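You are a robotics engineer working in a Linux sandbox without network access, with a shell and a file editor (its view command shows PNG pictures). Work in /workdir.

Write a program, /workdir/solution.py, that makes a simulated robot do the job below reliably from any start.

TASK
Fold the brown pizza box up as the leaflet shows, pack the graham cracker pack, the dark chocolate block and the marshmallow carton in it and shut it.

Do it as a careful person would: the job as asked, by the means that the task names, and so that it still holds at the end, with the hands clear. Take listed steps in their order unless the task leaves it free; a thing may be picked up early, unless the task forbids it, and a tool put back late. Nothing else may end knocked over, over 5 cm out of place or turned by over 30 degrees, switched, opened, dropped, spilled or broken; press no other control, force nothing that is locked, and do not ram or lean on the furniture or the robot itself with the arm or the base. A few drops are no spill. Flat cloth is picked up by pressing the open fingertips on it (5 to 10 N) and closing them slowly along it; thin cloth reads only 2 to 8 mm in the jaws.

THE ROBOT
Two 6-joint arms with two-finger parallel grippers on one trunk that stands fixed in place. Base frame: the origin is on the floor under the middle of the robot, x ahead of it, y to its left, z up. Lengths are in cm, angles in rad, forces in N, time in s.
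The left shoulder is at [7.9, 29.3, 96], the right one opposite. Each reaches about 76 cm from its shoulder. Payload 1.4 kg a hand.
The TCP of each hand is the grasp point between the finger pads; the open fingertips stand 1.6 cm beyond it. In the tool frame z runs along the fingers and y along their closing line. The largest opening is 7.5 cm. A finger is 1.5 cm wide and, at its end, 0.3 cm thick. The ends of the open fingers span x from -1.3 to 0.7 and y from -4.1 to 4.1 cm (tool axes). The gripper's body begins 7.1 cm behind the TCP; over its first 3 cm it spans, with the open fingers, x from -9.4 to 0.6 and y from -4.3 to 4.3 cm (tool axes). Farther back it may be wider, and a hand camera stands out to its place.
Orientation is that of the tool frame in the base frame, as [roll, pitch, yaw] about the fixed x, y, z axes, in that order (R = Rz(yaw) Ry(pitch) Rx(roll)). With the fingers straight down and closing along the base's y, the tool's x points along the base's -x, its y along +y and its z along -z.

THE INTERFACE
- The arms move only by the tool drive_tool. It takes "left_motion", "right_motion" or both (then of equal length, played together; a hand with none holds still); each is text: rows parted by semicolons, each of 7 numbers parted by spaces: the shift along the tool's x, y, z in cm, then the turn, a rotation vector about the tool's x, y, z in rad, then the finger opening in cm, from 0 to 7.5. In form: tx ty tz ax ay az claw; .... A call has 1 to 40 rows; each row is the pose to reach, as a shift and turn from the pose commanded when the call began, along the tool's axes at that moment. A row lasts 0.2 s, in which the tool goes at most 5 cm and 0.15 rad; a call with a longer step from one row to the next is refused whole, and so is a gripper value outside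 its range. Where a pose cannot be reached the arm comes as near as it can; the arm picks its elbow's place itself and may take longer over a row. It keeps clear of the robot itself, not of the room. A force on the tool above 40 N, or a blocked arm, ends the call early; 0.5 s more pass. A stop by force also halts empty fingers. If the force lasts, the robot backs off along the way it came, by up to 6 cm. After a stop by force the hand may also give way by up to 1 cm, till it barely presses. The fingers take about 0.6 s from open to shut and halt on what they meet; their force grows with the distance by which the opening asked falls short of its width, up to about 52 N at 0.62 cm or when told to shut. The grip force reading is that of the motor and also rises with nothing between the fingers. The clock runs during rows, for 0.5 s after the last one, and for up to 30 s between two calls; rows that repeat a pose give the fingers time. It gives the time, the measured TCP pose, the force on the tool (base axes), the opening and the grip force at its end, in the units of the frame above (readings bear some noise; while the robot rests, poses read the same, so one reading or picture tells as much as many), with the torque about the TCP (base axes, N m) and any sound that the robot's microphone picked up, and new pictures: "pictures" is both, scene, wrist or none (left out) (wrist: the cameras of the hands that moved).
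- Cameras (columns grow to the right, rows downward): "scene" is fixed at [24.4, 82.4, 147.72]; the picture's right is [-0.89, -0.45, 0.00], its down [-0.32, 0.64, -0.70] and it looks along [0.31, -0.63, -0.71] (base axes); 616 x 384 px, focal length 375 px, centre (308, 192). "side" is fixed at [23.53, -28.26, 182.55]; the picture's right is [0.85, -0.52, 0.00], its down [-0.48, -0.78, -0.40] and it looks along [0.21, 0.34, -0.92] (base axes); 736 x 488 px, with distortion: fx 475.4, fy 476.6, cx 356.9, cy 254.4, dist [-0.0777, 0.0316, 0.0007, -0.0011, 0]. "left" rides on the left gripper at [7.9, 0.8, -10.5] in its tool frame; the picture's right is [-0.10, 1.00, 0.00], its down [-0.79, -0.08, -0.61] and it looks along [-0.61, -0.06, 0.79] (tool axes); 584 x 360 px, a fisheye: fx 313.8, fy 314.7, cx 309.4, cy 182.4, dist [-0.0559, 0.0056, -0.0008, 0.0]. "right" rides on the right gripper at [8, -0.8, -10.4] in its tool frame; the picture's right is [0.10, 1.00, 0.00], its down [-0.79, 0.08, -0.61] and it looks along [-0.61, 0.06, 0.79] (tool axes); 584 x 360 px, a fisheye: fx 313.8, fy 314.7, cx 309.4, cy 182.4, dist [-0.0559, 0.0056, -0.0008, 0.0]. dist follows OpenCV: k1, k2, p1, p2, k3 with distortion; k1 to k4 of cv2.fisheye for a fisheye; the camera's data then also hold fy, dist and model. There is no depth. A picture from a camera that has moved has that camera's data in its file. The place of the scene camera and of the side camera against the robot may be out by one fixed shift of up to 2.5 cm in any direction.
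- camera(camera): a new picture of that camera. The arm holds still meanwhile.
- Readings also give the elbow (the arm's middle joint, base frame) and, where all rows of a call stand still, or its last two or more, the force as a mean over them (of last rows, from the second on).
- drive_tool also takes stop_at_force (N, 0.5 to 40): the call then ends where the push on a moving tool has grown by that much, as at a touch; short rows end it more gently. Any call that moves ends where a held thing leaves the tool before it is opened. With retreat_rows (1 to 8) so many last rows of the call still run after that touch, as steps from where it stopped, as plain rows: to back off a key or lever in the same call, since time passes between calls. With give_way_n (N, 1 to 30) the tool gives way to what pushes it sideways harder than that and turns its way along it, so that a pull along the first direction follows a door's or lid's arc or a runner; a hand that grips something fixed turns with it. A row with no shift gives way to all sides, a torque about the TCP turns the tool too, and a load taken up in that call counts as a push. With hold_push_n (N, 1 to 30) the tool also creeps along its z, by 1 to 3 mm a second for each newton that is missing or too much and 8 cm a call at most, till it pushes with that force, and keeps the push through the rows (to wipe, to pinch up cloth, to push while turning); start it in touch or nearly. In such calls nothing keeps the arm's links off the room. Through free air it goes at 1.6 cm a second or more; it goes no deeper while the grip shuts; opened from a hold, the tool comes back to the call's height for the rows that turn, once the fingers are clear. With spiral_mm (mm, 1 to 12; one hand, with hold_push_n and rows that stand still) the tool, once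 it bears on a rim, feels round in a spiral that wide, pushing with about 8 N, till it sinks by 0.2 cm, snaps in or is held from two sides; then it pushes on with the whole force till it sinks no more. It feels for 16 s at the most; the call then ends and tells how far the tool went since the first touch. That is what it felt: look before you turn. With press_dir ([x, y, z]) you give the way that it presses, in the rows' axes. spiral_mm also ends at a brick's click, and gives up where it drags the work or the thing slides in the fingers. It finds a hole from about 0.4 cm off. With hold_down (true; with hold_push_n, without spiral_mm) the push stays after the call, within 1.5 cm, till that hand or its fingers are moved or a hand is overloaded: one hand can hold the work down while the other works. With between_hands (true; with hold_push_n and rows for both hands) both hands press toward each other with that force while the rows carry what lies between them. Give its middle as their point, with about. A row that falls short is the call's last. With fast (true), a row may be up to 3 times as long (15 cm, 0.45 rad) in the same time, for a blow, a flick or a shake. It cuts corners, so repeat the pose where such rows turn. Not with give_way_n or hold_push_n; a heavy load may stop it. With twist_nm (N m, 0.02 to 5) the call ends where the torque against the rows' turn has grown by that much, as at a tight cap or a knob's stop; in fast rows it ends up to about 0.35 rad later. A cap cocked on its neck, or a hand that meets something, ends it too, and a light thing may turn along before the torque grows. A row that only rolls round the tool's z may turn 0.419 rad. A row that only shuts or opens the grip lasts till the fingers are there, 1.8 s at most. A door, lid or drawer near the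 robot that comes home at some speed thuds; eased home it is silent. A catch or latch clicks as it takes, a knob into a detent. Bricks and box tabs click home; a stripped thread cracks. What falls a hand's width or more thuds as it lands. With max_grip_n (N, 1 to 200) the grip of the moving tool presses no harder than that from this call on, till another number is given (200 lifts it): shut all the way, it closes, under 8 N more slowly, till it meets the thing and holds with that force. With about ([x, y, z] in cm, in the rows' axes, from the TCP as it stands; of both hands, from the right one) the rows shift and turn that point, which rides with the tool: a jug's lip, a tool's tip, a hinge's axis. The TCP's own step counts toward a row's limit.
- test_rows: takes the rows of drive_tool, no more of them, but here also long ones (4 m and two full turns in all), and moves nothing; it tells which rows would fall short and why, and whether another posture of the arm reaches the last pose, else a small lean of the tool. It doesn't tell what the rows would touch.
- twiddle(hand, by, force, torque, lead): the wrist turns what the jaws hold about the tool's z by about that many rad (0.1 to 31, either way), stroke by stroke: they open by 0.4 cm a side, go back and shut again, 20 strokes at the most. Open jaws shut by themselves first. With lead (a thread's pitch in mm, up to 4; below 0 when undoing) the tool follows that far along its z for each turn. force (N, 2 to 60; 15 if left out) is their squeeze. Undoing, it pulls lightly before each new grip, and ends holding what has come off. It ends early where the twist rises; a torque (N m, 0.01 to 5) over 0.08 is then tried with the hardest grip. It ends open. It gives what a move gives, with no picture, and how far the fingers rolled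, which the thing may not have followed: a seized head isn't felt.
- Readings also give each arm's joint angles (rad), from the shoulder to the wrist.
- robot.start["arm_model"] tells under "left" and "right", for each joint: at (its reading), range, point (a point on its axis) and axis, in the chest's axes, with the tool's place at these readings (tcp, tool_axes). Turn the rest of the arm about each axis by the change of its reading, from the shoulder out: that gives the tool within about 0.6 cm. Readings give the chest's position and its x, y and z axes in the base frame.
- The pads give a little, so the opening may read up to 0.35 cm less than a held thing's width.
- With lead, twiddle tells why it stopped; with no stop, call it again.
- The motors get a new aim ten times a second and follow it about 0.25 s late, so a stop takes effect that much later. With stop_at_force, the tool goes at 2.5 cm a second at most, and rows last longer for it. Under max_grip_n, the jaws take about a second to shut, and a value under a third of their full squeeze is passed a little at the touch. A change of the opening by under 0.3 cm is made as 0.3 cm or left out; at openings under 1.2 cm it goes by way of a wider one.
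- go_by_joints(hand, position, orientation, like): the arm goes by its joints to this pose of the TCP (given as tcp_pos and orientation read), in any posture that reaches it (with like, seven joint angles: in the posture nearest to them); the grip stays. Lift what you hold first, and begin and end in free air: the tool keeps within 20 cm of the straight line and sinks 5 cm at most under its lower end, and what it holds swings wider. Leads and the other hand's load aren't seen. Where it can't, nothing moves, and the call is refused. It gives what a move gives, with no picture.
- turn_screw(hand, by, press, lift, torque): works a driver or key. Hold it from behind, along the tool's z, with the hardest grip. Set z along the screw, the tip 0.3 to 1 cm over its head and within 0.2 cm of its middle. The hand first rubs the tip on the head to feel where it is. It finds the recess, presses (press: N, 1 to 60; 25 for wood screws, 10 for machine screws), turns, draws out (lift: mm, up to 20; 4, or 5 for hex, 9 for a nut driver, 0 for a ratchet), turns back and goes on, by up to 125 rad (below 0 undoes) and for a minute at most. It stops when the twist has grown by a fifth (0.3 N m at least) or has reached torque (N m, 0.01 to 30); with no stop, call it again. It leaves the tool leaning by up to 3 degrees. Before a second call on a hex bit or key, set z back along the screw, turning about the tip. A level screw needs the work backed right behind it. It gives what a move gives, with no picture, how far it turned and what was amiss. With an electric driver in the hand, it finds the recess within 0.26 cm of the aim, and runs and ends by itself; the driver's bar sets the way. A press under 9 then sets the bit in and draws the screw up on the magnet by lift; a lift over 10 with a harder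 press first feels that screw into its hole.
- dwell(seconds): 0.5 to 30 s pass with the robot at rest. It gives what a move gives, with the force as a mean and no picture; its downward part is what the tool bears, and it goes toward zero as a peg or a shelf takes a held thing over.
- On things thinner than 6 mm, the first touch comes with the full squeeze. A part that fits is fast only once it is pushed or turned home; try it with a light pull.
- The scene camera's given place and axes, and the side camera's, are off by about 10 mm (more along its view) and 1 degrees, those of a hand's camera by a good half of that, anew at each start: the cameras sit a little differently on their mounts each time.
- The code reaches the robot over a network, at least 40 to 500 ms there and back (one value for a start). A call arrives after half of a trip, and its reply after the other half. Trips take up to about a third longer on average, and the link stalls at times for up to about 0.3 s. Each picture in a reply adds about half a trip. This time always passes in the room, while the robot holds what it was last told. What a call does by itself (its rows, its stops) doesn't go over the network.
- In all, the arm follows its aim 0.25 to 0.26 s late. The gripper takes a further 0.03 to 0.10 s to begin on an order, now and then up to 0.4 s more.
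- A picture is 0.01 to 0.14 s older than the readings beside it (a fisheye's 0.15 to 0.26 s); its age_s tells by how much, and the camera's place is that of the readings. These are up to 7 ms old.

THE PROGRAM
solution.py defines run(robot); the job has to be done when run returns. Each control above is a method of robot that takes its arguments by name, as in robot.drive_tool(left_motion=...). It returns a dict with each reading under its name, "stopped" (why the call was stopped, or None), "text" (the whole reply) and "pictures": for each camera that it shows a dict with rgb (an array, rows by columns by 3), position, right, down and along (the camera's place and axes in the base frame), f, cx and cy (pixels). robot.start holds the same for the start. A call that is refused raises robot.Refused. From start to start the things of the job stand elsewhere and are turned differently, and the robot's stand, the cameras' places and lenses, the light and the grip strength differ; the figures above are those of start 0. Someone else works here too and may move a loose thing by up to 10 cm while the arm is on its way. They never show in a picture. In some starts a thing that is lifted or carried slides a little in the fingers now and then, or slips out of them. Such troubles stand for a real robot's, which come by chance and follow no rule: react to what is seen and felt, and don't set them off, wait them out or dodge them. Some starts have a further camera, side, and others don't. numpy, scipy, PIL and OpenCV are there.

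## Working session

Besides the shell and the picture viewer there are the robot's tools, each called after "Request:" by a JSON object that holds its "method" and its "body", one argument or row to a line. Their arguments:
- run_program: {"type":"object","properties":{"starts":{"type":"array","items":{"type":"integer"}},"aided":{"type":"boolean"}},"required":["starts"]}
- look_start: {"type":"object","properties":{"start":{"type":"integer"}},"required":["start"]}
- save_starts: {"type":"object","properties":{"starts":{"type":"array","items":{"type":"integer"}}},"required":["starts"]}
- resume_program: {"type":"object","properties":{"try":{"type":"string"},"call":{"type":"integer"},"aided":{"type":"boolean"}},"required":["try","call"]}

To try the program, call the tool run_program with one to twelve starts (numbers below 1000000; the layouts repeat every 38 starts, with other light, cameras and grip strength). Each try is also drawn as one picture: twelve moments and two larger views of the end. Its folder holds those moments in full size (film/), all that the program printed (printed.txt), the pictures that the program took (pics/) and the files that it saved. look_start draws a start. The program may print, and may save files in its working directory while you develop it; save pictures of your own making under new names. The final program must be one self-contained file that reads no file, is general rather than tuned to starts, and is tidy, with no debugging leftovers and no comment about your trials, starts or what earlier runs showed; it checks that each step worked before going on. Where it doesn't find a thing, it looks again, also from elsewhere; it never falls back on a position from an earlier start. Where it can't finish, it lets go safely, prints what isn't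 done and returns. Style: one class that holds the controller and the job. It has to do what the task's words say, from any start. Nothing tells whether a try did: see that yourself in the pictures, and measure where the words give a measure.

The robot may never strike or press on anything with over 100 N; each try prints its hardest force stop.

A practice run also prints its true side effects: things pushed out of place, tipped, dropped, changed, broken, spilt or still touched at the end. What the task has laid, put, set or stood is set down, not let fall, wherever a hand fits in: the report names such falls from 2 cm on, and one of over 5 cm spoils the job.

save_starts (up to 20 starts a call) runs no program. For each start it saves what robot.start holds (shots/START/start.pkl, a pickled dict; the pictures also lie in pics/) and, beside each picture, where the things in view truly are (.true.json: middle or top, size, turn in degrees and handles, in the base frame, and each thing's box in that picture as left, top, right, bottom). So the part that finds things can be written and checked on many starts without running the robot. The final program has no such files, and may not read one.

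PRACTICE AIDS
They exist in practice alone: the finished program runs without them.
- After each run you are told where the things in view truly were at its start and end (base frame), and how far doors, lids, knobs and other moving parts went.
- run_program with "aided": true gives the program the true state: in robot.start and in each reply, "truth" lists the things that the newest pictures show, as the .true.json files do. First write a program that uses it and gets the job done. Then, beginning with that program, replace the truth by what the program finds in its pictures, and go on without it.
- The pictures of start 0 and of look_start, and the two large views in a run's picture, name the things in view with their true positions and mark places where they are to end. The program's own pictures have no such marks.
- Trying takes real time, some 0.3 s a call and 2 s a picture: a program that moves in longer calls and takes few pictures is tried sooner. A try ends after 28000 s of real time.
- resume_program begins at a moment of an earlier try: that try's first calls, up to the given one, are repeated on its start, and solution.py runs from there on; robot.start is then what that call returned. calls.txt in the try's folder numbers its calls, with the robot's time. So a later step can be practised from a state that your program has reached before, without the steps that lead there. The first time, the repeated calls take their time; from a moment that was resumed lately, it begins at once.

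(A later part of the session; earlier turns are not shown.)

View /workdir/view/a.png

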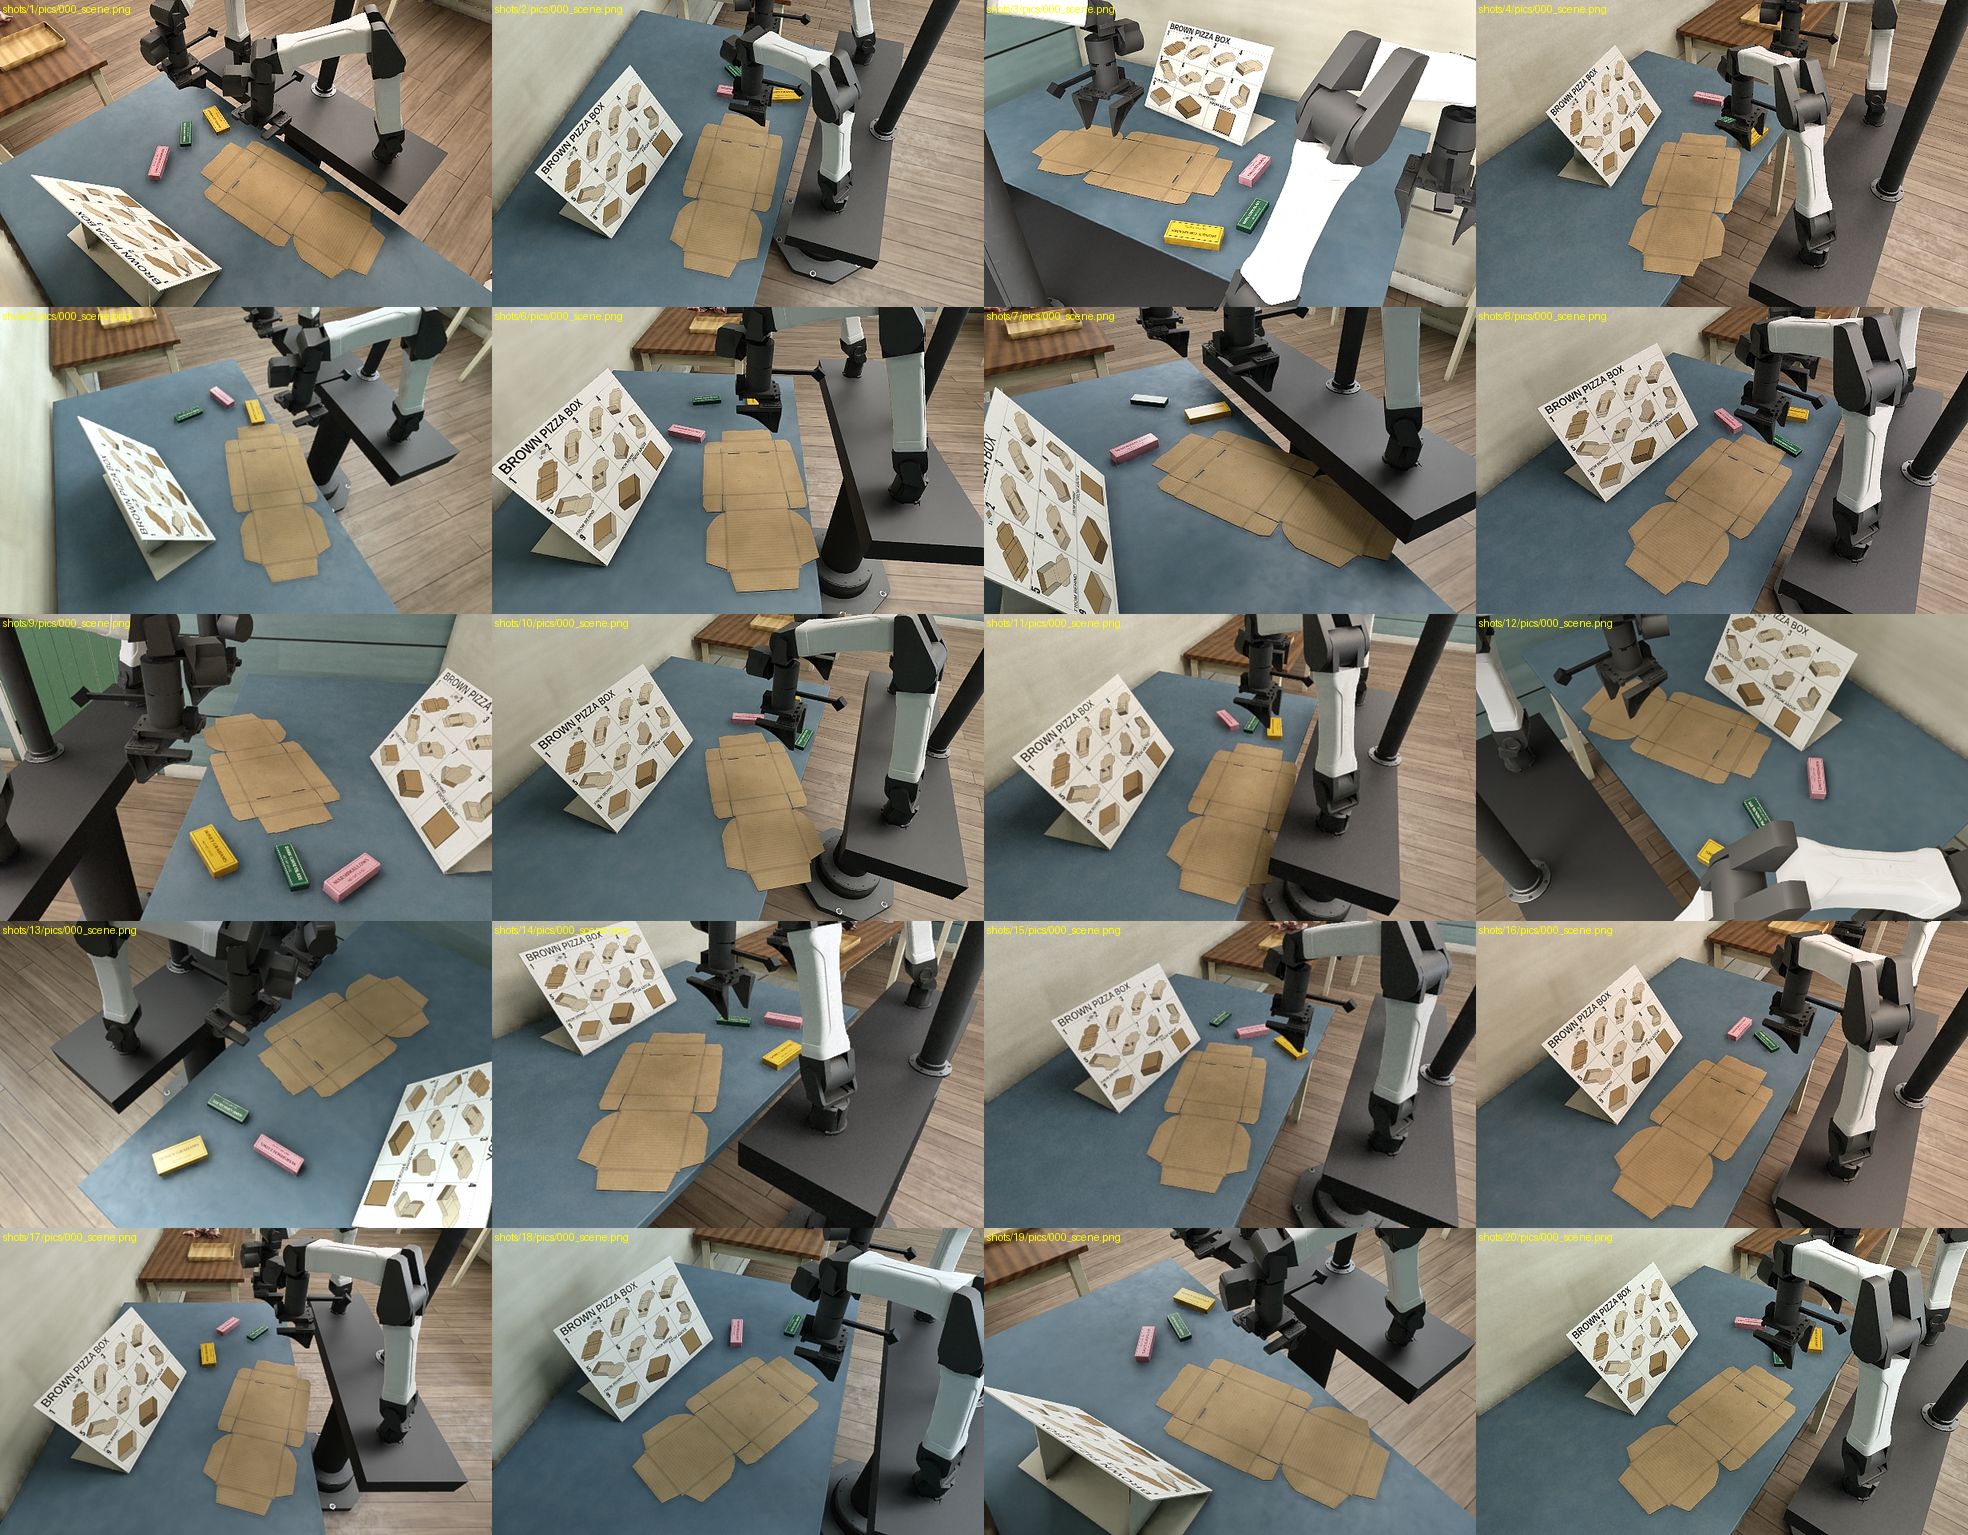

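View /workdir/view/b.png

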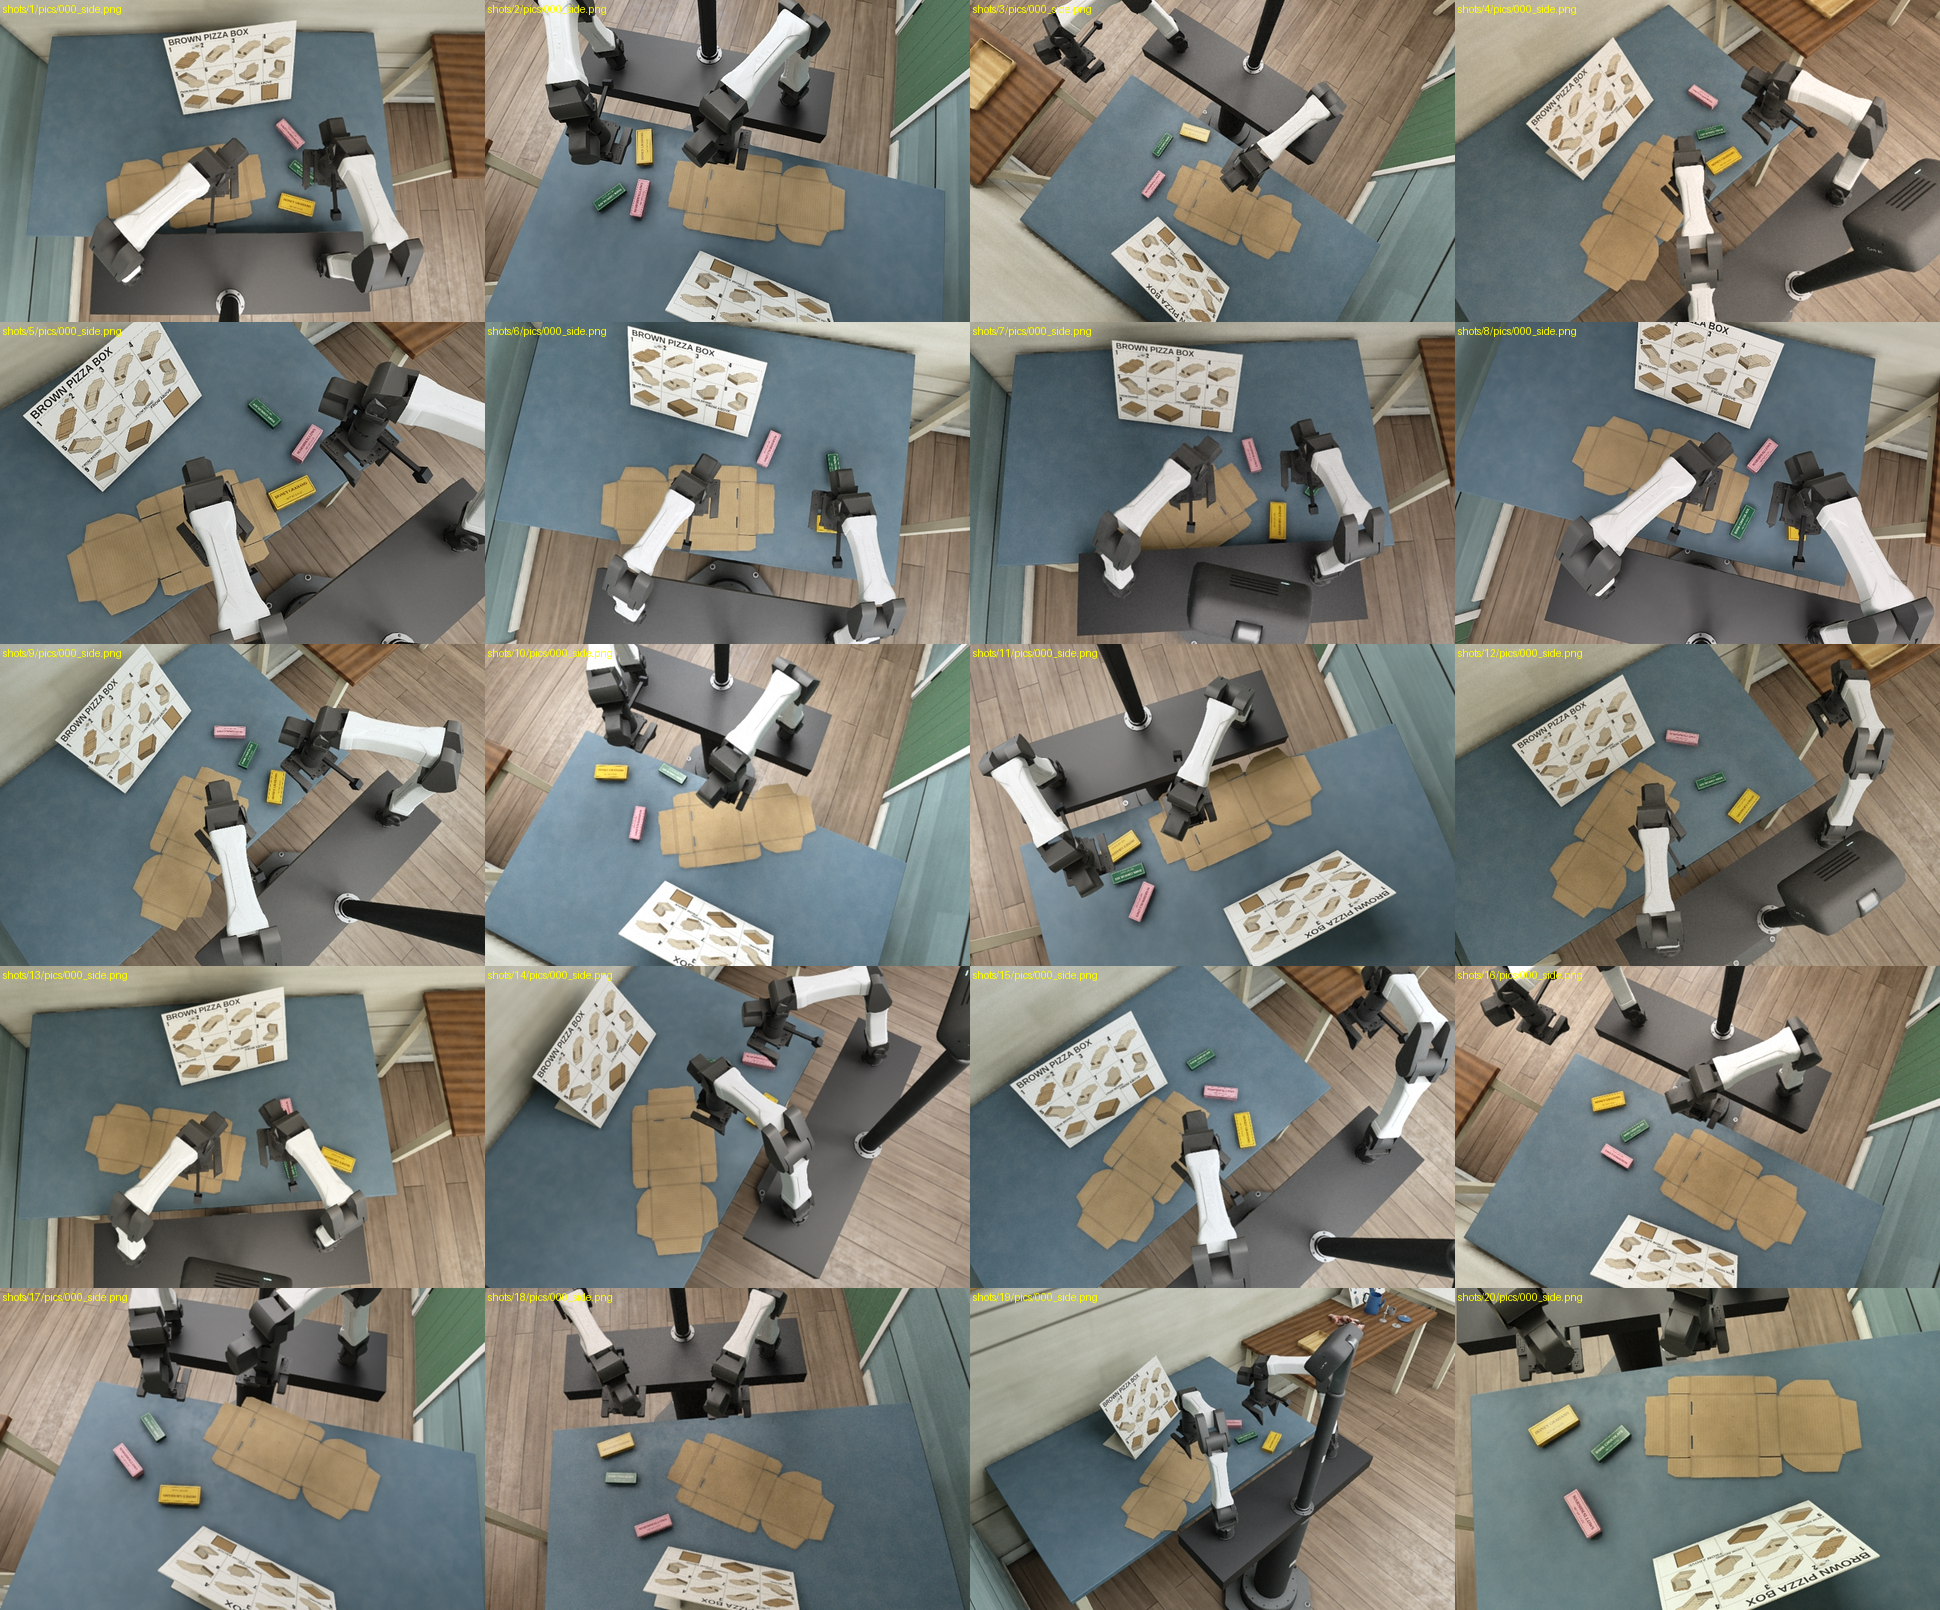

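```bash
cd /workdir; cat > dev/geom.py <<'E'
import json,glob,numpy as np,collections
acc=collections.defaultdict(list)
for s in range(38):
    T={}
    for f in glob.glob(f'shots/{s}/pics/*.true.json'):
        for t in json.load(open(f))['things']: T[t['name']]=t
    b=T['brown pizza box']
    c=np.array(b['centre'][:2]); a=np.radians(b['yaw'])
    if 'brown pizza box lid' in T and 'brown pizza box inner wall' in T:
        d=np.array(T['brown pizza box lid']['centre'][:2])-np.array(T['brown pizza box inner wall']['centre'][:2]); a=np.arctan2(d[1],d[0])-np.pi/2
    R=np.array([[np.cos(a),np.sin(a)],[-np.sin(a),np.cos(a)]])
    for n,t in T.items():
        if n=='leaflet': print(t)
        if 'pizza' not in n: continue
        for k in ['centre','pivot','top']:
            if k in t: acc[n,k].append(R@(np.array(t[k][:2])-c))
        if 'axis' in t: acc[n,'axis'].append(R@np.array(t['axis'][:2]))
        if 'handles' in t: acc[n,'handle'].append(R@(np.array(t['handles'][0][:2])-c))
for k,v in sorted(acc.items()): print(k,np.round(np.mean(v,0),2),np.round(np.std(v,0),2),len(v))
E
python3 dev/geom.py
python3 -c "
from PIL import Image
im=Image.open('shots/5/pics/000_side.png').crop((20,0,320,270)).resize((1500,1350),Image.LANCZOS); im.save('view/a.png')"
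```

```text
{'name': 'leaflet', 'centre': [69.3, 23.3, 87.3], 'size': [42.0, 19.3, 26.5], 'yaw': -92.0, 'tilt': 0, 'foot_top_z': [74.0, 100.5], 'box': [232, 202, 536, 415]}
('brown pizza box', 'centre') [0. 0.] [0. 0.] 38
('brown pizza box back wall', 'axis') [ 1. -0.] [0. 0.] 38
('brown pizza box back wall', 'centre') [-0.   11.93] [0.06 0.04] 38
('brown pizza box back wall', 'pivot') [-0.01  9.17] [0.05 0.04] 38
('brown pizza box front wall', 'axis') [-1.  0.] [0. 0.] 38
('brown pizza box front wall', 'centre') [-1.000e-02 -1.192e+01] [0.05 0.04] 38
('brown pizza box front wall', 'pivot') [-0.01 -9.15] [0.04 0.04] 38
('brown pizza box inner wall', 'axis') [-1.  0.] [0. 0.] 37
('brown pizza box inner wall', 'centre') [-1.000e-02 -1.806e+01] [0.06 0.04] 37
('brown pizza box inner wall', 'handle') [ -0.02 -19.96] [0.07 0.05] 37
('brown pizza box inner wall', 'pivot') [ -0.02 -15.34] [0.05 0.04] 37
('brown pizza box inside', 'top') [-0.01  0.18] [0.03 0.05] 38
('brown pizza box left back ear', 'axis') [ 1. -0.] [0. 0.] 38
('brown pizza box left back ear', 'centre') [-11.38  11.77] [0.06 0.05] 38
('brown pizza box left back ear', 'handle') [-10.31  14.03] [0.07 0.06] 38
('brown pizza box left back ear', 'pivot') [-11.48   8.84] [0.05 0.06] 38
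('brown pizza box left front ear', 'axis') [-1.  0.] [0. 0.] 38
('brown pizza box left front ear', 'centre') [-11.41 -11.74] [0.05 0.05] 38
('brown pizza box left front ear', 'handle') [-10.33 -14.01] [0.05 0.05] 38
('brown pizza box left front ear', 'pivot') [-11.49  -8.81] [0.05 0.05] 38
('brown pizza box left lid wing', 'axis') [0. 1.] [0.01 0.  ] 28
('brown pizza box left lid wing', 'centre') [-10.34  23.69] [0.09 0.06] 28
('brown pizza box left lid wing', 'handle') [-12.08  25.01] [0.09 0.06] 28
('brown pizza box left lid wing', 'pivot') [-8.17 23.35] [0.08 0.05] 28
('brown pizza box left side', 'axis') [0. 1.] [0. 0.] 38
('brown pizza box left side', 'centre') [-11.43   0.02] [0.04 0.06] 38
('brown pizza box left side', 'pivot') [-8.65  0.01] [0.04 0.05] 38
('brown pizza box lid', 'axis') [ 1. -0.] [0. 0.] 22
('brown pizza box lid', 'centre') [1.000e-02 2.333e+01] [0.04 0.03] 22
('brown pizza box lid', 'pivot') [1.000e-02 1.467e+01] [0.04 0.04] 22
('brown pizza box right back ear', 'axis') [ 1. -0.] [0. 0.] 36
('brown pizza box right back ear', 'centre') [11.41 11.76] [0.05 0.04] 36
('brown pizza box right back ear', 'handle') [10.97 14.01] [0.06 0.04] 36
('brown pizza box right back ear', 'pivot') [11.48  8.82] [0.05 0.05] 36
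('brown pizza box right front ear', 'axis') [-1.  0.] [0.   0.01] 24
('brown pizza box right front ear', 'centre') [ 11.38 -11.77] [0.05 0.05] 24
('brown pizza box right front ear', 'handle') [ 10.95 -14.02] [0.06 0.05] 24
('brown pizza box right front ear', 'pivot') [11.46 -8.83] [0.05 0.05] 24
('brown pizza box right lid wing', 'axis') [ 0. -1.] [0. 0.] 1
('brown pizza box right lid wing', 'centre') [10.36 23.64] [0. 0.] 1
('brown pizza box right lid wing', 'handle') [12.12 25.03] [0. 0.] 1
('brown pizza box right lid wing', 'pivot') [ 8.18 23.32] [0. 0.] 1
('brown pizza box right side', 'axis') [-0. -1.] [0. 0.] 38
('brown pizza box right side', 'centre') [11.41 -0.  ] [0.04 0.05] 38
('brown pizza box right side', 'pivot') [ 8.65 -0.01] [0.04 0.04] 38
('brown pizza box wall top', 'axis') [-1.  0.] [0. 0.] 38
('brown pizza box wall top', 'centre') [ -0.02 -15.02] [0.06 0.04] 38
('brown pizza box wall top', 'pivot') [-1.000e-02 -1.466e+01] [0.06 0.04] 38
```

View /workdir/view/a.png

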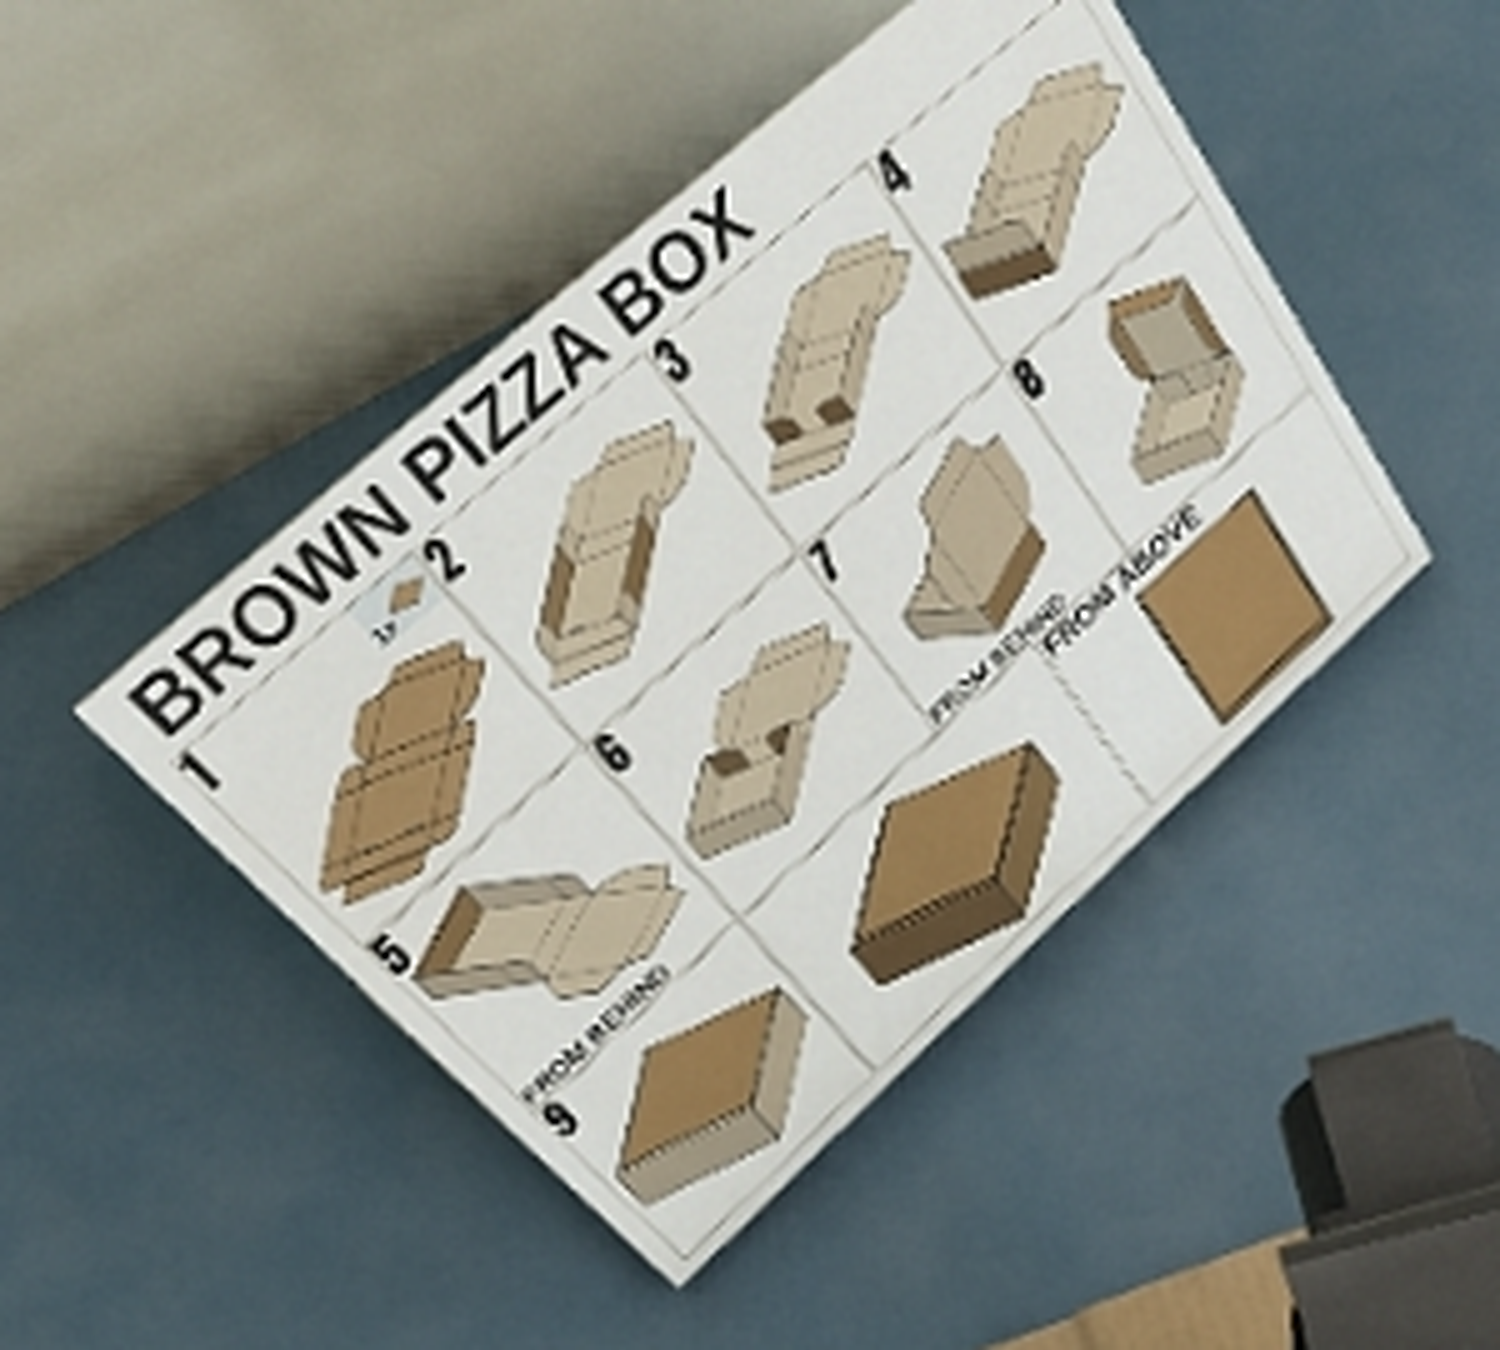

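```bash
cd /workdir; pip list 2>/dev/null | head -40; cat > dev/cam.py <<'E'
import json,pickle,glob,numpy as np,cv2
def project(cam,P):
    P=np.asarray(P,float)-np.asarray(cam['position'])
    x=P@np.asarray(cam['right']);y=P@np.asarray(cam['down']);z=P@np.asarray(cam['along'])
    f=cam['f'];fy=cam.get('fy',f);m=cam.get('model')
    if m=='fisheye':
        r=np.hypot(x,y)+1e-12;t=np.arctan2(r,z);k=cam['dist']
        td=t*(1+k[0]*t**2+k[1]*t**4+k[2]*t**6+k[3]*t**8)
        u=x/r*td;v=y/r*td
    else:
        u=x/z;v=y/z
        if m is not None:
            k1,k2,p1,p2,k3=cam['dist'];r2=u*u+v*v;g=1+k1*r2+k2*r2**2+k3*r2**3
            u,v=u*g+2*p1*u*v+p2*(r2+2*u*u),v*g+p1*(r2+2*v*v)+2*p2*u*v
    return np.stack([cam['cx']+f*u,cam['cy']+fy*v],-1)
def truth(s):
    T={}
    for f in glob.glob(f'shots/{s}/pics/*.true.json'):
        for t in json.load(open(f))['things']: T[t['name']]=t
    return T
def start(s): return pickle.load(open(f'shots/{s}/start.pkl','rb'))
def rectify(cam,c,a,xr,yr,res,z=74.3):
    X,Y=np.meshgrid(np.arange(xr[0],xr[1],res),np.arange(yr[0],yr[1],res),indexing='ij')
    P=np.stack([c[0]+np.cos(a)*X-np.sin(a)*Y,c[1]+np.sin(a)*X+np.cos(a)*Y,np.full_like(X,z)],-1)
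    uv=project(cam,P).astype(np.float32)
    return cv2.remap(cam['rgb'],uv[...,0],uv[...,1],cv2.INTER_CUBIC)
E
cat > dev/rect.py <<'E'
import sys; sys.path.insert(0,'dev')
from cam import *
ims=[]
for s in range(38):
    d=start(s);b=truth(s)['brown pizza box']
    for n in ['scene','side']:
        im=rectify(d['pictures'][n],b['centre'],np.radians(b['yaw']),(-18,18),(-25,42),0.05)
        ims.append((s,n,im))
ref=[i for s,n,i in ims if s==20 and n=='side'][0]
def feat(im):
    f=im.astype(np.float32); return cv2.GaussianBlur(np.clip((f[...,0]-f[...,2])/(f.sum(-1)+1)*8,-.3,.8),(0,0),2)
fr=feat(ref);acc=[];Hs=[]
for s,n,im in ims:
    H=np.eye(3,dtype=np.float32)
    try:
        sm=lambda a:cv2.resize(cv2.GaussianBlur(a,(0,0),12),None,fx=.125,fy=.125,interpolation=cv2.INTER_AREA)
        A=np.eye(2,3,dtype=np.float32)
        cc,A=cv2.findTransformECC(sm(fr),sm(feat(im)),A,cv2.MOTION_EUCLIDEAN,(3,100,1e-5))
        H[:2]=A;H[:2,2]*=8
        cc,H=cv2.findTransformECC(fr,feat(im),H,cv2.MOTION_HOMOGRAPHY,(3,30,1e-5))
    except Exception as e: continue
    if cc>0.975:
        acc.append(cv2.warpPerspective(im,H,(im.shape[1],im.shape[0]),flags=cv2.INTER_CUBIC|cv2.WARP_INVERSE_MAP));Hs.append(H)
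print(len(acc))
m=np.median(np.array(acc),0).astype(np.uint8)
Hm=np.mean(Hs,0)
m=cv2.warpPerspective(m,Hm,(m.shape[1],m.shape[0]),flags=cv2.INTER_CUBIC)
cv2.imwrite('view/blank.png',m[...,::-1])
E
python3 dev/rect.py
```

```text
10
```

View /workdir/view/blank.png

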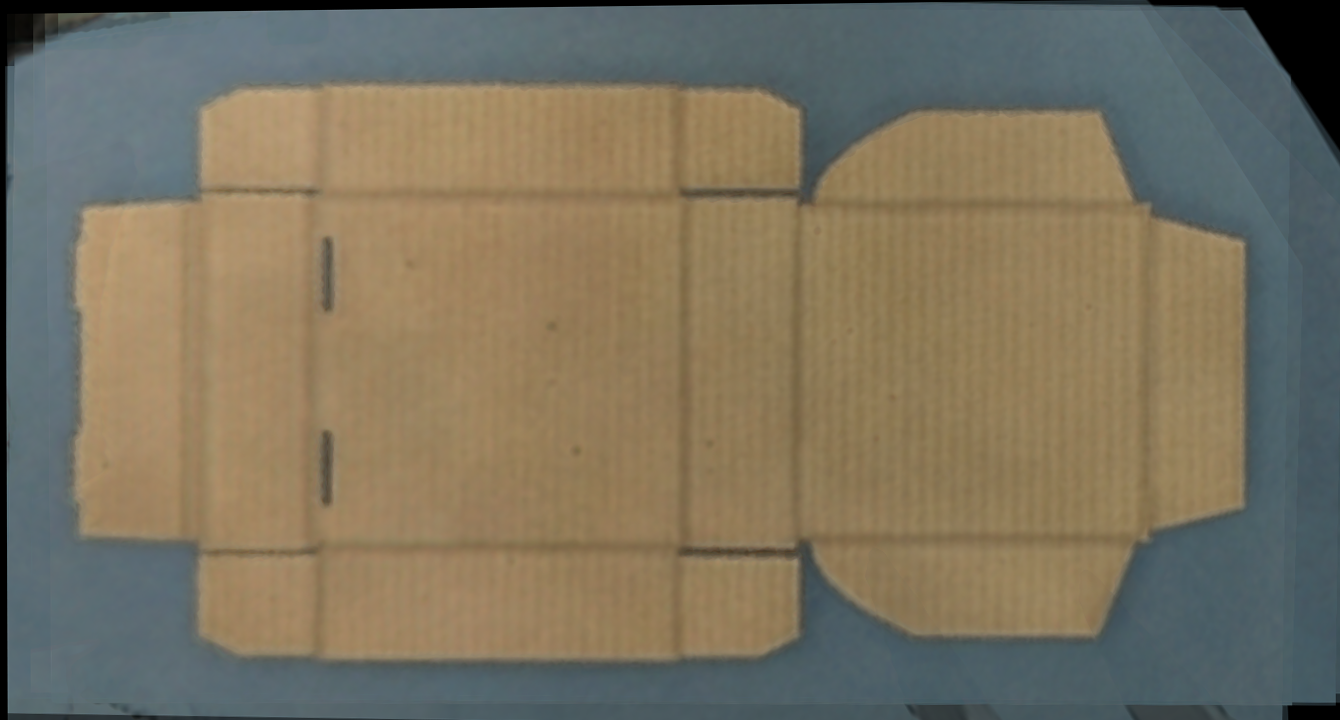

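```bash
cd /workdir; cat > dev/lib.py <<'E'
import numpy as np, cv2, pickle, json
from scipy.spatial.transform import Rotation as Rot
np.set_printoptions(precision=2,suppress=True,linewidth=200)
def rv(v): return Rot.from_rotvec(np.asarray(v,float)).as_matrix()
def logR(R): return Rot.from_matrix(R).as_rotvec()
def rpy(o): return Rot.from_euler('xyz',o).as_matrix()
def Rz(a): return rv([0,0,np.radians(a)])
def Ry(a): return rv([0,np.radians(a),0])
def Rx(a): return rv([np.radians(a),0,0])
DOWN=np.diag([-1.,1.,-1.])
class Arm:
    def __init__(s,m,chest=(0,0,96.)):
        k=[0,1,3,4,5,6]
        s.at=np.array(m['at'])[k];s.rng=np.array(m['range'])[k]
        s.pt=np.array(m['point'])[k]+chest;s.ax=np.array(m['axis'])[k];s.ax/=np.linalg.norm(s.ax,axis=1)[:,None]
        s.tcp=np.array(m['tcp'])+chest
        u,_,v=np.linalg.svd(np.array(m['tool_axes']).T);s.R0=u@v
        s.K=[np.array([[0,-a[2],a[1]],[a[2],0,-a[0]],[-a[1],a[0],0]]) for a in s.ax]
    def fk(s,q):
        R=np.eye(3);t=np.zeros(3);P=[];A=[]
        for i in range(6):
            P.append(R@s.pt[i]+t);A.append(R@s.ax[i])
            d=q[i]-s.at[i];K=s.K[i];Ri=np.eye(3)+np.sin(d)*K+(1-np.cos(d))*K@K
            t=t+R@(s.pt[i]-Ri@s.pt[i]);R=R@Ri
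        return R@s.tcp+t,R@s.R0,np.array(P),np.array(A)
    def ik(s,p,R,q,margin=0.03,it=60):
        q=np.array(q,float)
        for _ in range(it):
            pp,RR,P,A=s.fk(q)
            e=np.r_[p-pp,20*logR(R@RR.T)]
            if np.abs(e).max()<0.01: break
            J=np.r_[np.cross(A,pp-P).T,20*A.T]
            dq=J.T@np.linalg.solve(J@J.T+0.5*np.eye(6),e)
            dq*=min(1,0.4/np.abs(dq).max())
            q=np.clip(q+dq,s.rng[:,0]+margin,s.rng[:,1]-margin)
        return q,np.linalg.norm(e)
class Bot:
    def __init__(s,robot):
        s.r=robot;s.last=robot.start;s.cmd={};s.gap={};s.T={}
        for h in('left','right'):
            s.cmd[h]=s.pose(h);s.gap[h]=min(7.5,s.last[h+'_finger_gap'])
        s.note(robot.start)
    def note(s,r):
        s.last=r
        for t in (r.get('truth') or []): s.T[t['name'].replace('brown pizza box ','')]=t
        return r
    def pose(s,h): return np.array(s.last[h+'_tcp_pos'],float),rpy(s.last[h+'_orientation'])
    def q(s,h): return np.array(s.last[h+'_joint angles'])[[0,1,3,4,5,6]]
    def path(s,h,wps,v=4.,w=0.13):
        p,R=s.cmd[h];g=s.gap[h];out=[]
        for wp in wps:
            p1=p if wp[0] is None else np.array(wp[0],float);R1=R if wp[1] is None else wp[1];g1=g if len(wp)<3 or wp[2] is None else wp[2]
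            d=logR(R.T@R1);n=max(1,int(np.ceil(max(np.linalg.norm(p1-p)/v,np.linalg.norm(d)/w))))
            if len(wp)>3: n=max(n,wp[3])
            for k in range(1,n+1): out.append((p+(p1-p)*k/n,R@rv(d*k/n),g+(g1-g)*k/n))
            p,R,g=p1,R1,g1
        return out
    def play(s,paths,**kw):
        n=max(len(v) for v in paths.values())
        paths={h:v+[v[-1]]*(n-len(v)) for h,v in paths.items()}
        pic=kw.pop('pictures',None)
        for a in range(0,n,40):
            args=dict(kw)
            if pic and a+40>=n: args['pictures']=pic
            for h,v in paths.items():
                p0,R0=s.cmd[h]
                args[h+'_motion']='; '.join(' '.join('%.4f'%x for x in np.r_[R0.T@(p-p0),logR(R0.T@R),np.clip(g,0,7.5)]) for p,R,g in v[a:a+40])
            r=s.note(s.r.drive_tool(**args))
            for h,v in paths.items():
                e=v[a:a+40][-1];s.cmd[h]=(e[0],e[1]);s.gap[h]=e[2]
            if r['stopped']:
                print('STOPPED',r['stopped'])
                for h in paths: s.cmd[h]=s.pose(h)
                break
        return r
    def go(s,h,*wps,v=4.,w=0.13,**kw): return s.play({h:s.path(h,wps,v,w)},**kw)
    def look(s,c): return s.note(s.r.camera(camera=c))['pictures'][c]
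    def show(s,h,tag=''):
        p,R=s.pose(h);pc,Rc=s.cmd[h]
        print(tag,h,'t',s.last['time_s'],'p',p,'dp',p-pc,'drot',np.degrees(logR(R@Rc.T)),'F',s.last[h+'_wrist_force'],'gap',s.last[h+'_finger_gap'],s.last[h+'_gripper_force'])
E
cat > solution.py <<'E'
import sys,os
sys.path.insert(0,'/workdir/dev')
from lib import *
def run(robot):
    print(os.getcwd(), [a for a in dir(robot) if not a.startswith('_')])
    print(type(robot.start.get('truth')), str(robot.start.get('truth'))[:300])
    b=Bot(robot)
    b.play({'left':b.path('left',[([36,22,100],DOWN)]),'right':b.path('right',[([38,-14,95],DOWN)])})
    print(b.last['text'])
    b.show('left');b.show('right')
    # left camera looks at the right hand from its side
    b.go('left',([38,2,103],Rz(-80)@DOWN@Ry(15)),pictures='wrist'); b.show('left')
    b.go('right',([38,-14,95],Rz(-90)@DOWN)); b.look('left'); b.show('right')
    b.go('left',([36,22,100],DOWN))
    b.go('right',([38,-14,95],Rz(0)@DOWN,0),pictures='wrist'); b.show('right')
    b.go('right',(None,None,3),pictures='wrist'); b.show('right')
    print(b.last['text'])
E
```

```text
(no output)
```

Request:
{"method": "run_program", "body": {
  "starts": [20],
  "aided": true
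}}

```text
start 20: the program crashed; ended at 6 s after 4 calls; force stops 0; side effects: none; picture: runs/003_start20/film.png
truly, at the start (base frame, cm): brown pizza box middle [44.6, 21.5, 74.1], turned -8.0 degrees; graham cracker pack middle [38.2, -22.8, 75.1], turned 115.0 degrees; brown pizza box inside top [44.6, 21.7, 74.3], turned -8.0 degrees; dark chocolate block middle [45.3, -8.6, 74.8], turned 124.0 degrees; marshmallow carton middle [62.4, -17.4, 75.3], turned 24.0 degrees; brown pizza box left front ear middle [31.6, 11.6, 74.1], turned to -0.0 degrees (shut 90.0, open 0.0); brown pizza box left side middle [33.3, 23.2, 74.1], turned to -0.0 degrees (shut 90.0, open 0.0); brown pizza box front wall middle [42.9, 9.7, 74.1], turned to -0.0 degrees (shut 90.0, open 0.0); brown pizza box wall top middle [42.4, 6.7, 74.1], turned to -0.0 degrees (shut 90.0, open 0.0); brown pizza box inner wall middle [42.0, 3.7, 74.1], turned to -0.0 degrees (shut 90.0, open 0.0); brown pizza box left back ear middle [35.1, 34.8, 74.1], turned to 0.0 degrees (shut 90.0, open 0.0); brown pizza box back wall middle [46.4, 33.3, 74.1], turned to -0.0 degrees (shut 90.0, open 0.0); brown pizza box right front ear middle [54.2, 8.2, 74.1], turned to -0.0 degrees (shut 90.0, open 0.0); brown pizza box right side middle [55.9, 19.9, 74.1], turned to -0.0 degrees (shut 90.0, open 0.0); brown pizza box right back ear middle [57.6, 31.5, 74.1], turned to 0.0 degrees (shut 90.0, open 0.0); brown pizza box left lid wing middle [37.8, 46.5, 74.1], turned to 0.0 degrees (shut 90.0, open 0.0)
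truly, at the end (base frame, cm): brown pizza box middle [44.6, 21.5, 74.1], turned -8.0 degrees; graham cracker pack middle [38.2, -22.8, 75.1], turned 115.0 degrees; brown pizza box inside top [44.6, 21.7, 74.3], turned -8.0 degrees; dark chocolate block middle [45.3, -8.6, 74.8], turned 124.0 degrees; marshmallow carton middle [62.4, -17.4, 75.3], turned 24.0 degrees; brown pizza box left side middle [33.3, 23.2, 74.1], turned to -0.0 degrees (shut 90.0, open 0.0); brown pizza box left front ear middle [31.6, 11.6, 74.1], turned to -0.0 degrees (shut 90.0, open 0.0); brown pizza box inner wall middle [42.0, 3.7, 74.1], turned to -0.0 degrees (shut 90.0, open 0.0); brown pizza box front wall middle [42.9, 9.7, 74.1], turned to -0.0 degrees (shut 90.0, open 0.0); brown pizza box wall top middle [42.4, 6.7, 74.1], turned to -0.0 degrees (shut 90.0, open 0.0); brown pizza box left back ear middle [35.1, 34.8, 74.1], turned to 0.0 degrees (shut 90.0, open 0.0); brown pizza box back wall middle [46.4, 33.3, 74.1], turned to -0.0 degrees (shut 90.0, open 0.0); brown pizza box right side middle [55.9, 19.9, 74.1], turned to -0.0 degrees (shut 90.0, open 0.0); brown pizza box right front ear middle [54.2, 8.2, 74.1], turned to -0.0 degrees (shut 90.0, open 0.0); brown pizza box right back ear middle [57.6, 31.5, 74.1], turned to 0.0 degrees (shut 90.0, open 0.0); brown pizza box left lid wing middle [37.8, 46.5, 74.1], turned to 0.0 degrees (shut 90.0, open 0.0)
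truly, parts that move: brown pizza box left front ear turns from 90 (shut) to 0 (open) degrees: -0 at the start, -0 to -0 on the way, -0 at the end; brown pizza box left side turns from 90 (shut) to 0 (open) degrees: -0 at the start, -0 to -0 on the way, -0 at the end; brown pizza box front wall turns from 90 (shut) to 0 (open) degrees: -0 at the start, -0 to -0 on the way, -0 at the end; brown pizza box wall top turns from 90 (shut) to 0 (open) degrees: -0 at the start, -0 to -0 on the way, -0 at the end; brown pizza box inner wall turns from 90 (shut) to 0 (open) degrees: -0 at the start, -0 to -0 on the way, -0 at the end; brown pizza box left back ear turns from 90 (shut) to 0 (open) degrees: 0 at the start, 0 to 0 on the way, 0 at the end; brown pizza box back wall turns from 90 (shut) to 0 (open) degrees: -0 at the start, -0 to -0 on the way, -0 at the end; brown pizza box right front ear turns from 90 (shut) to 0 (open) degrees: -0 at the start, -0 to -0 on the way, -0 at the end
/workdir/runs/003_start20 ['Refused', 'start']
<class 'list'> [{'name': 'brown pizza box', 'centre': [44.6, 21.5, 74.1], 'size': [17.3, 18.3, 0.3], 'yaw': -8.0, 'tilt': 0, 'foot_top_z': [74.0, 74.3]}, {'name': 'graham cracker pack', 'centre': [38.2, -22.8, 75.1], 'size': [12.5, 5.4, 2.2], 'yaw': 115.0, 'tilt': 0, 'foot_top_z': [74.0, 76.2]}, {'name': 'brown pi
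time_s: 1.2
left_tcp_pos: [36.11, 22.16, 99.71]
left_orientation: [3.138, 0.009, -3.141]
left_wrist_force: [-4.1, 0.9, -2.4]
left_moment: [0.0, -0.07, 0.06]
left_finger_gap: 7.49
left_gripper_force: 0.1
left_joint angles: [0.225, 0.312, 0.0, 1.393, 1.429, 1.576, 0.227]
left_elbow: [15.9, 27.69, 121.11]
right_tcp_pos: [37.57, -14.06, 94.91]
right_orientation: [-3.141, -0.005, 3.138]
right_wrist_force: [-6.6, -2.7, -2.4]
right_moment: [0.0, 0.01, -0.03]
right_finger_gap: 7.49
right_gripper_force: 0.0
right_joint angles: [0.415, 0.482, 0.0, 1.347, 1.316, 1.569, 0.419]
right_elbow: [18.99, -24.33, 119.41]
left joints allow a turn about the tool's z of: [2.443, -1.92]
right joints allow a turn about the tool's z of: [1.571, -2.618]
chest position: [-0.0, 0.01, 96.0]
chest axes: [[1.0, 0.0, 0.0], [0.0, 1.0, 0.0], [0.0, 0.0, 1.0]]
 left t 1.2 p [36.11 22.16 99.71] dp [ 0.11  0.16 -0.29] drot [ 0.21 -0.52  0.03] F [-4.1, 0.9, -2.4] gap 7.49 0.1
 right t 1.2 p [ 37.57 -14.06  94.91] dp [-0.43 -0.06 -0.09] drot [-0.03  0.29 -0.21] F [-6.6, -2.7, -2.4] gap 7.49 0.0
 left t 2.4 p [ 36.79  18.25 100.06] dp [-1.21 16.25 -2.94] drot [ -9.75 -10.92  65.3 ] F [1.0, 0.1, 0.6] gap 7.49 0.0
Traceback (most recent call last):
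  File "solution.py", line 13, in run
    b.go('right',([38,-14,95],Rz(-90)@DOWN)); b.look('left'); b.show('right')
                                                              ~~~~~~^^^^^^^^^
  File "/workdir/dev/lib.py", line 79, in show
    p,R=s.pose(h);pc,Rc=s.cmd[h]
        ~~~~~~^^^
  File "/workdir/dev/lib.py", line 47, in pose
    def pose(s,h): return np.array(s.last[h+'_tcp_pos'],float),rpy(s.last[h+'_orientation'])
                                   ~~~~~~^^^^^^^^^^^^^^
KeyError: 'right_tcp_pos'
```

```bash
cd /workdir; ls runs/003_start20 runs/003_start20/*/; cut -c1-900 runs/003_start20/calls.txt
```

```text
runs/003_start20:
calls.txt
film
film.png
pics
printed.txt
solution.py

runs/003_start20/film/:
00_0s.png
01_0s.png
02_0s.png
03_6s.png
04_6s.png
05_6s.png
06_6s.png
07_6s.png
08_6s.png
09_6s.png
10_6s.png
11_6s.png

runs/003_start20/pics/:
000_left.json
000_left.png
000_right.json
000_right.png
000_scene.json
000_scene.png
000_side.json
000_side.png
002_left.json
002_left.png
005_left.json
005_left.png
1 1.2 s drive_tool
2 2.4 s drive_tool
3 5.7 s drive_tool
4 5.8 s camera
```

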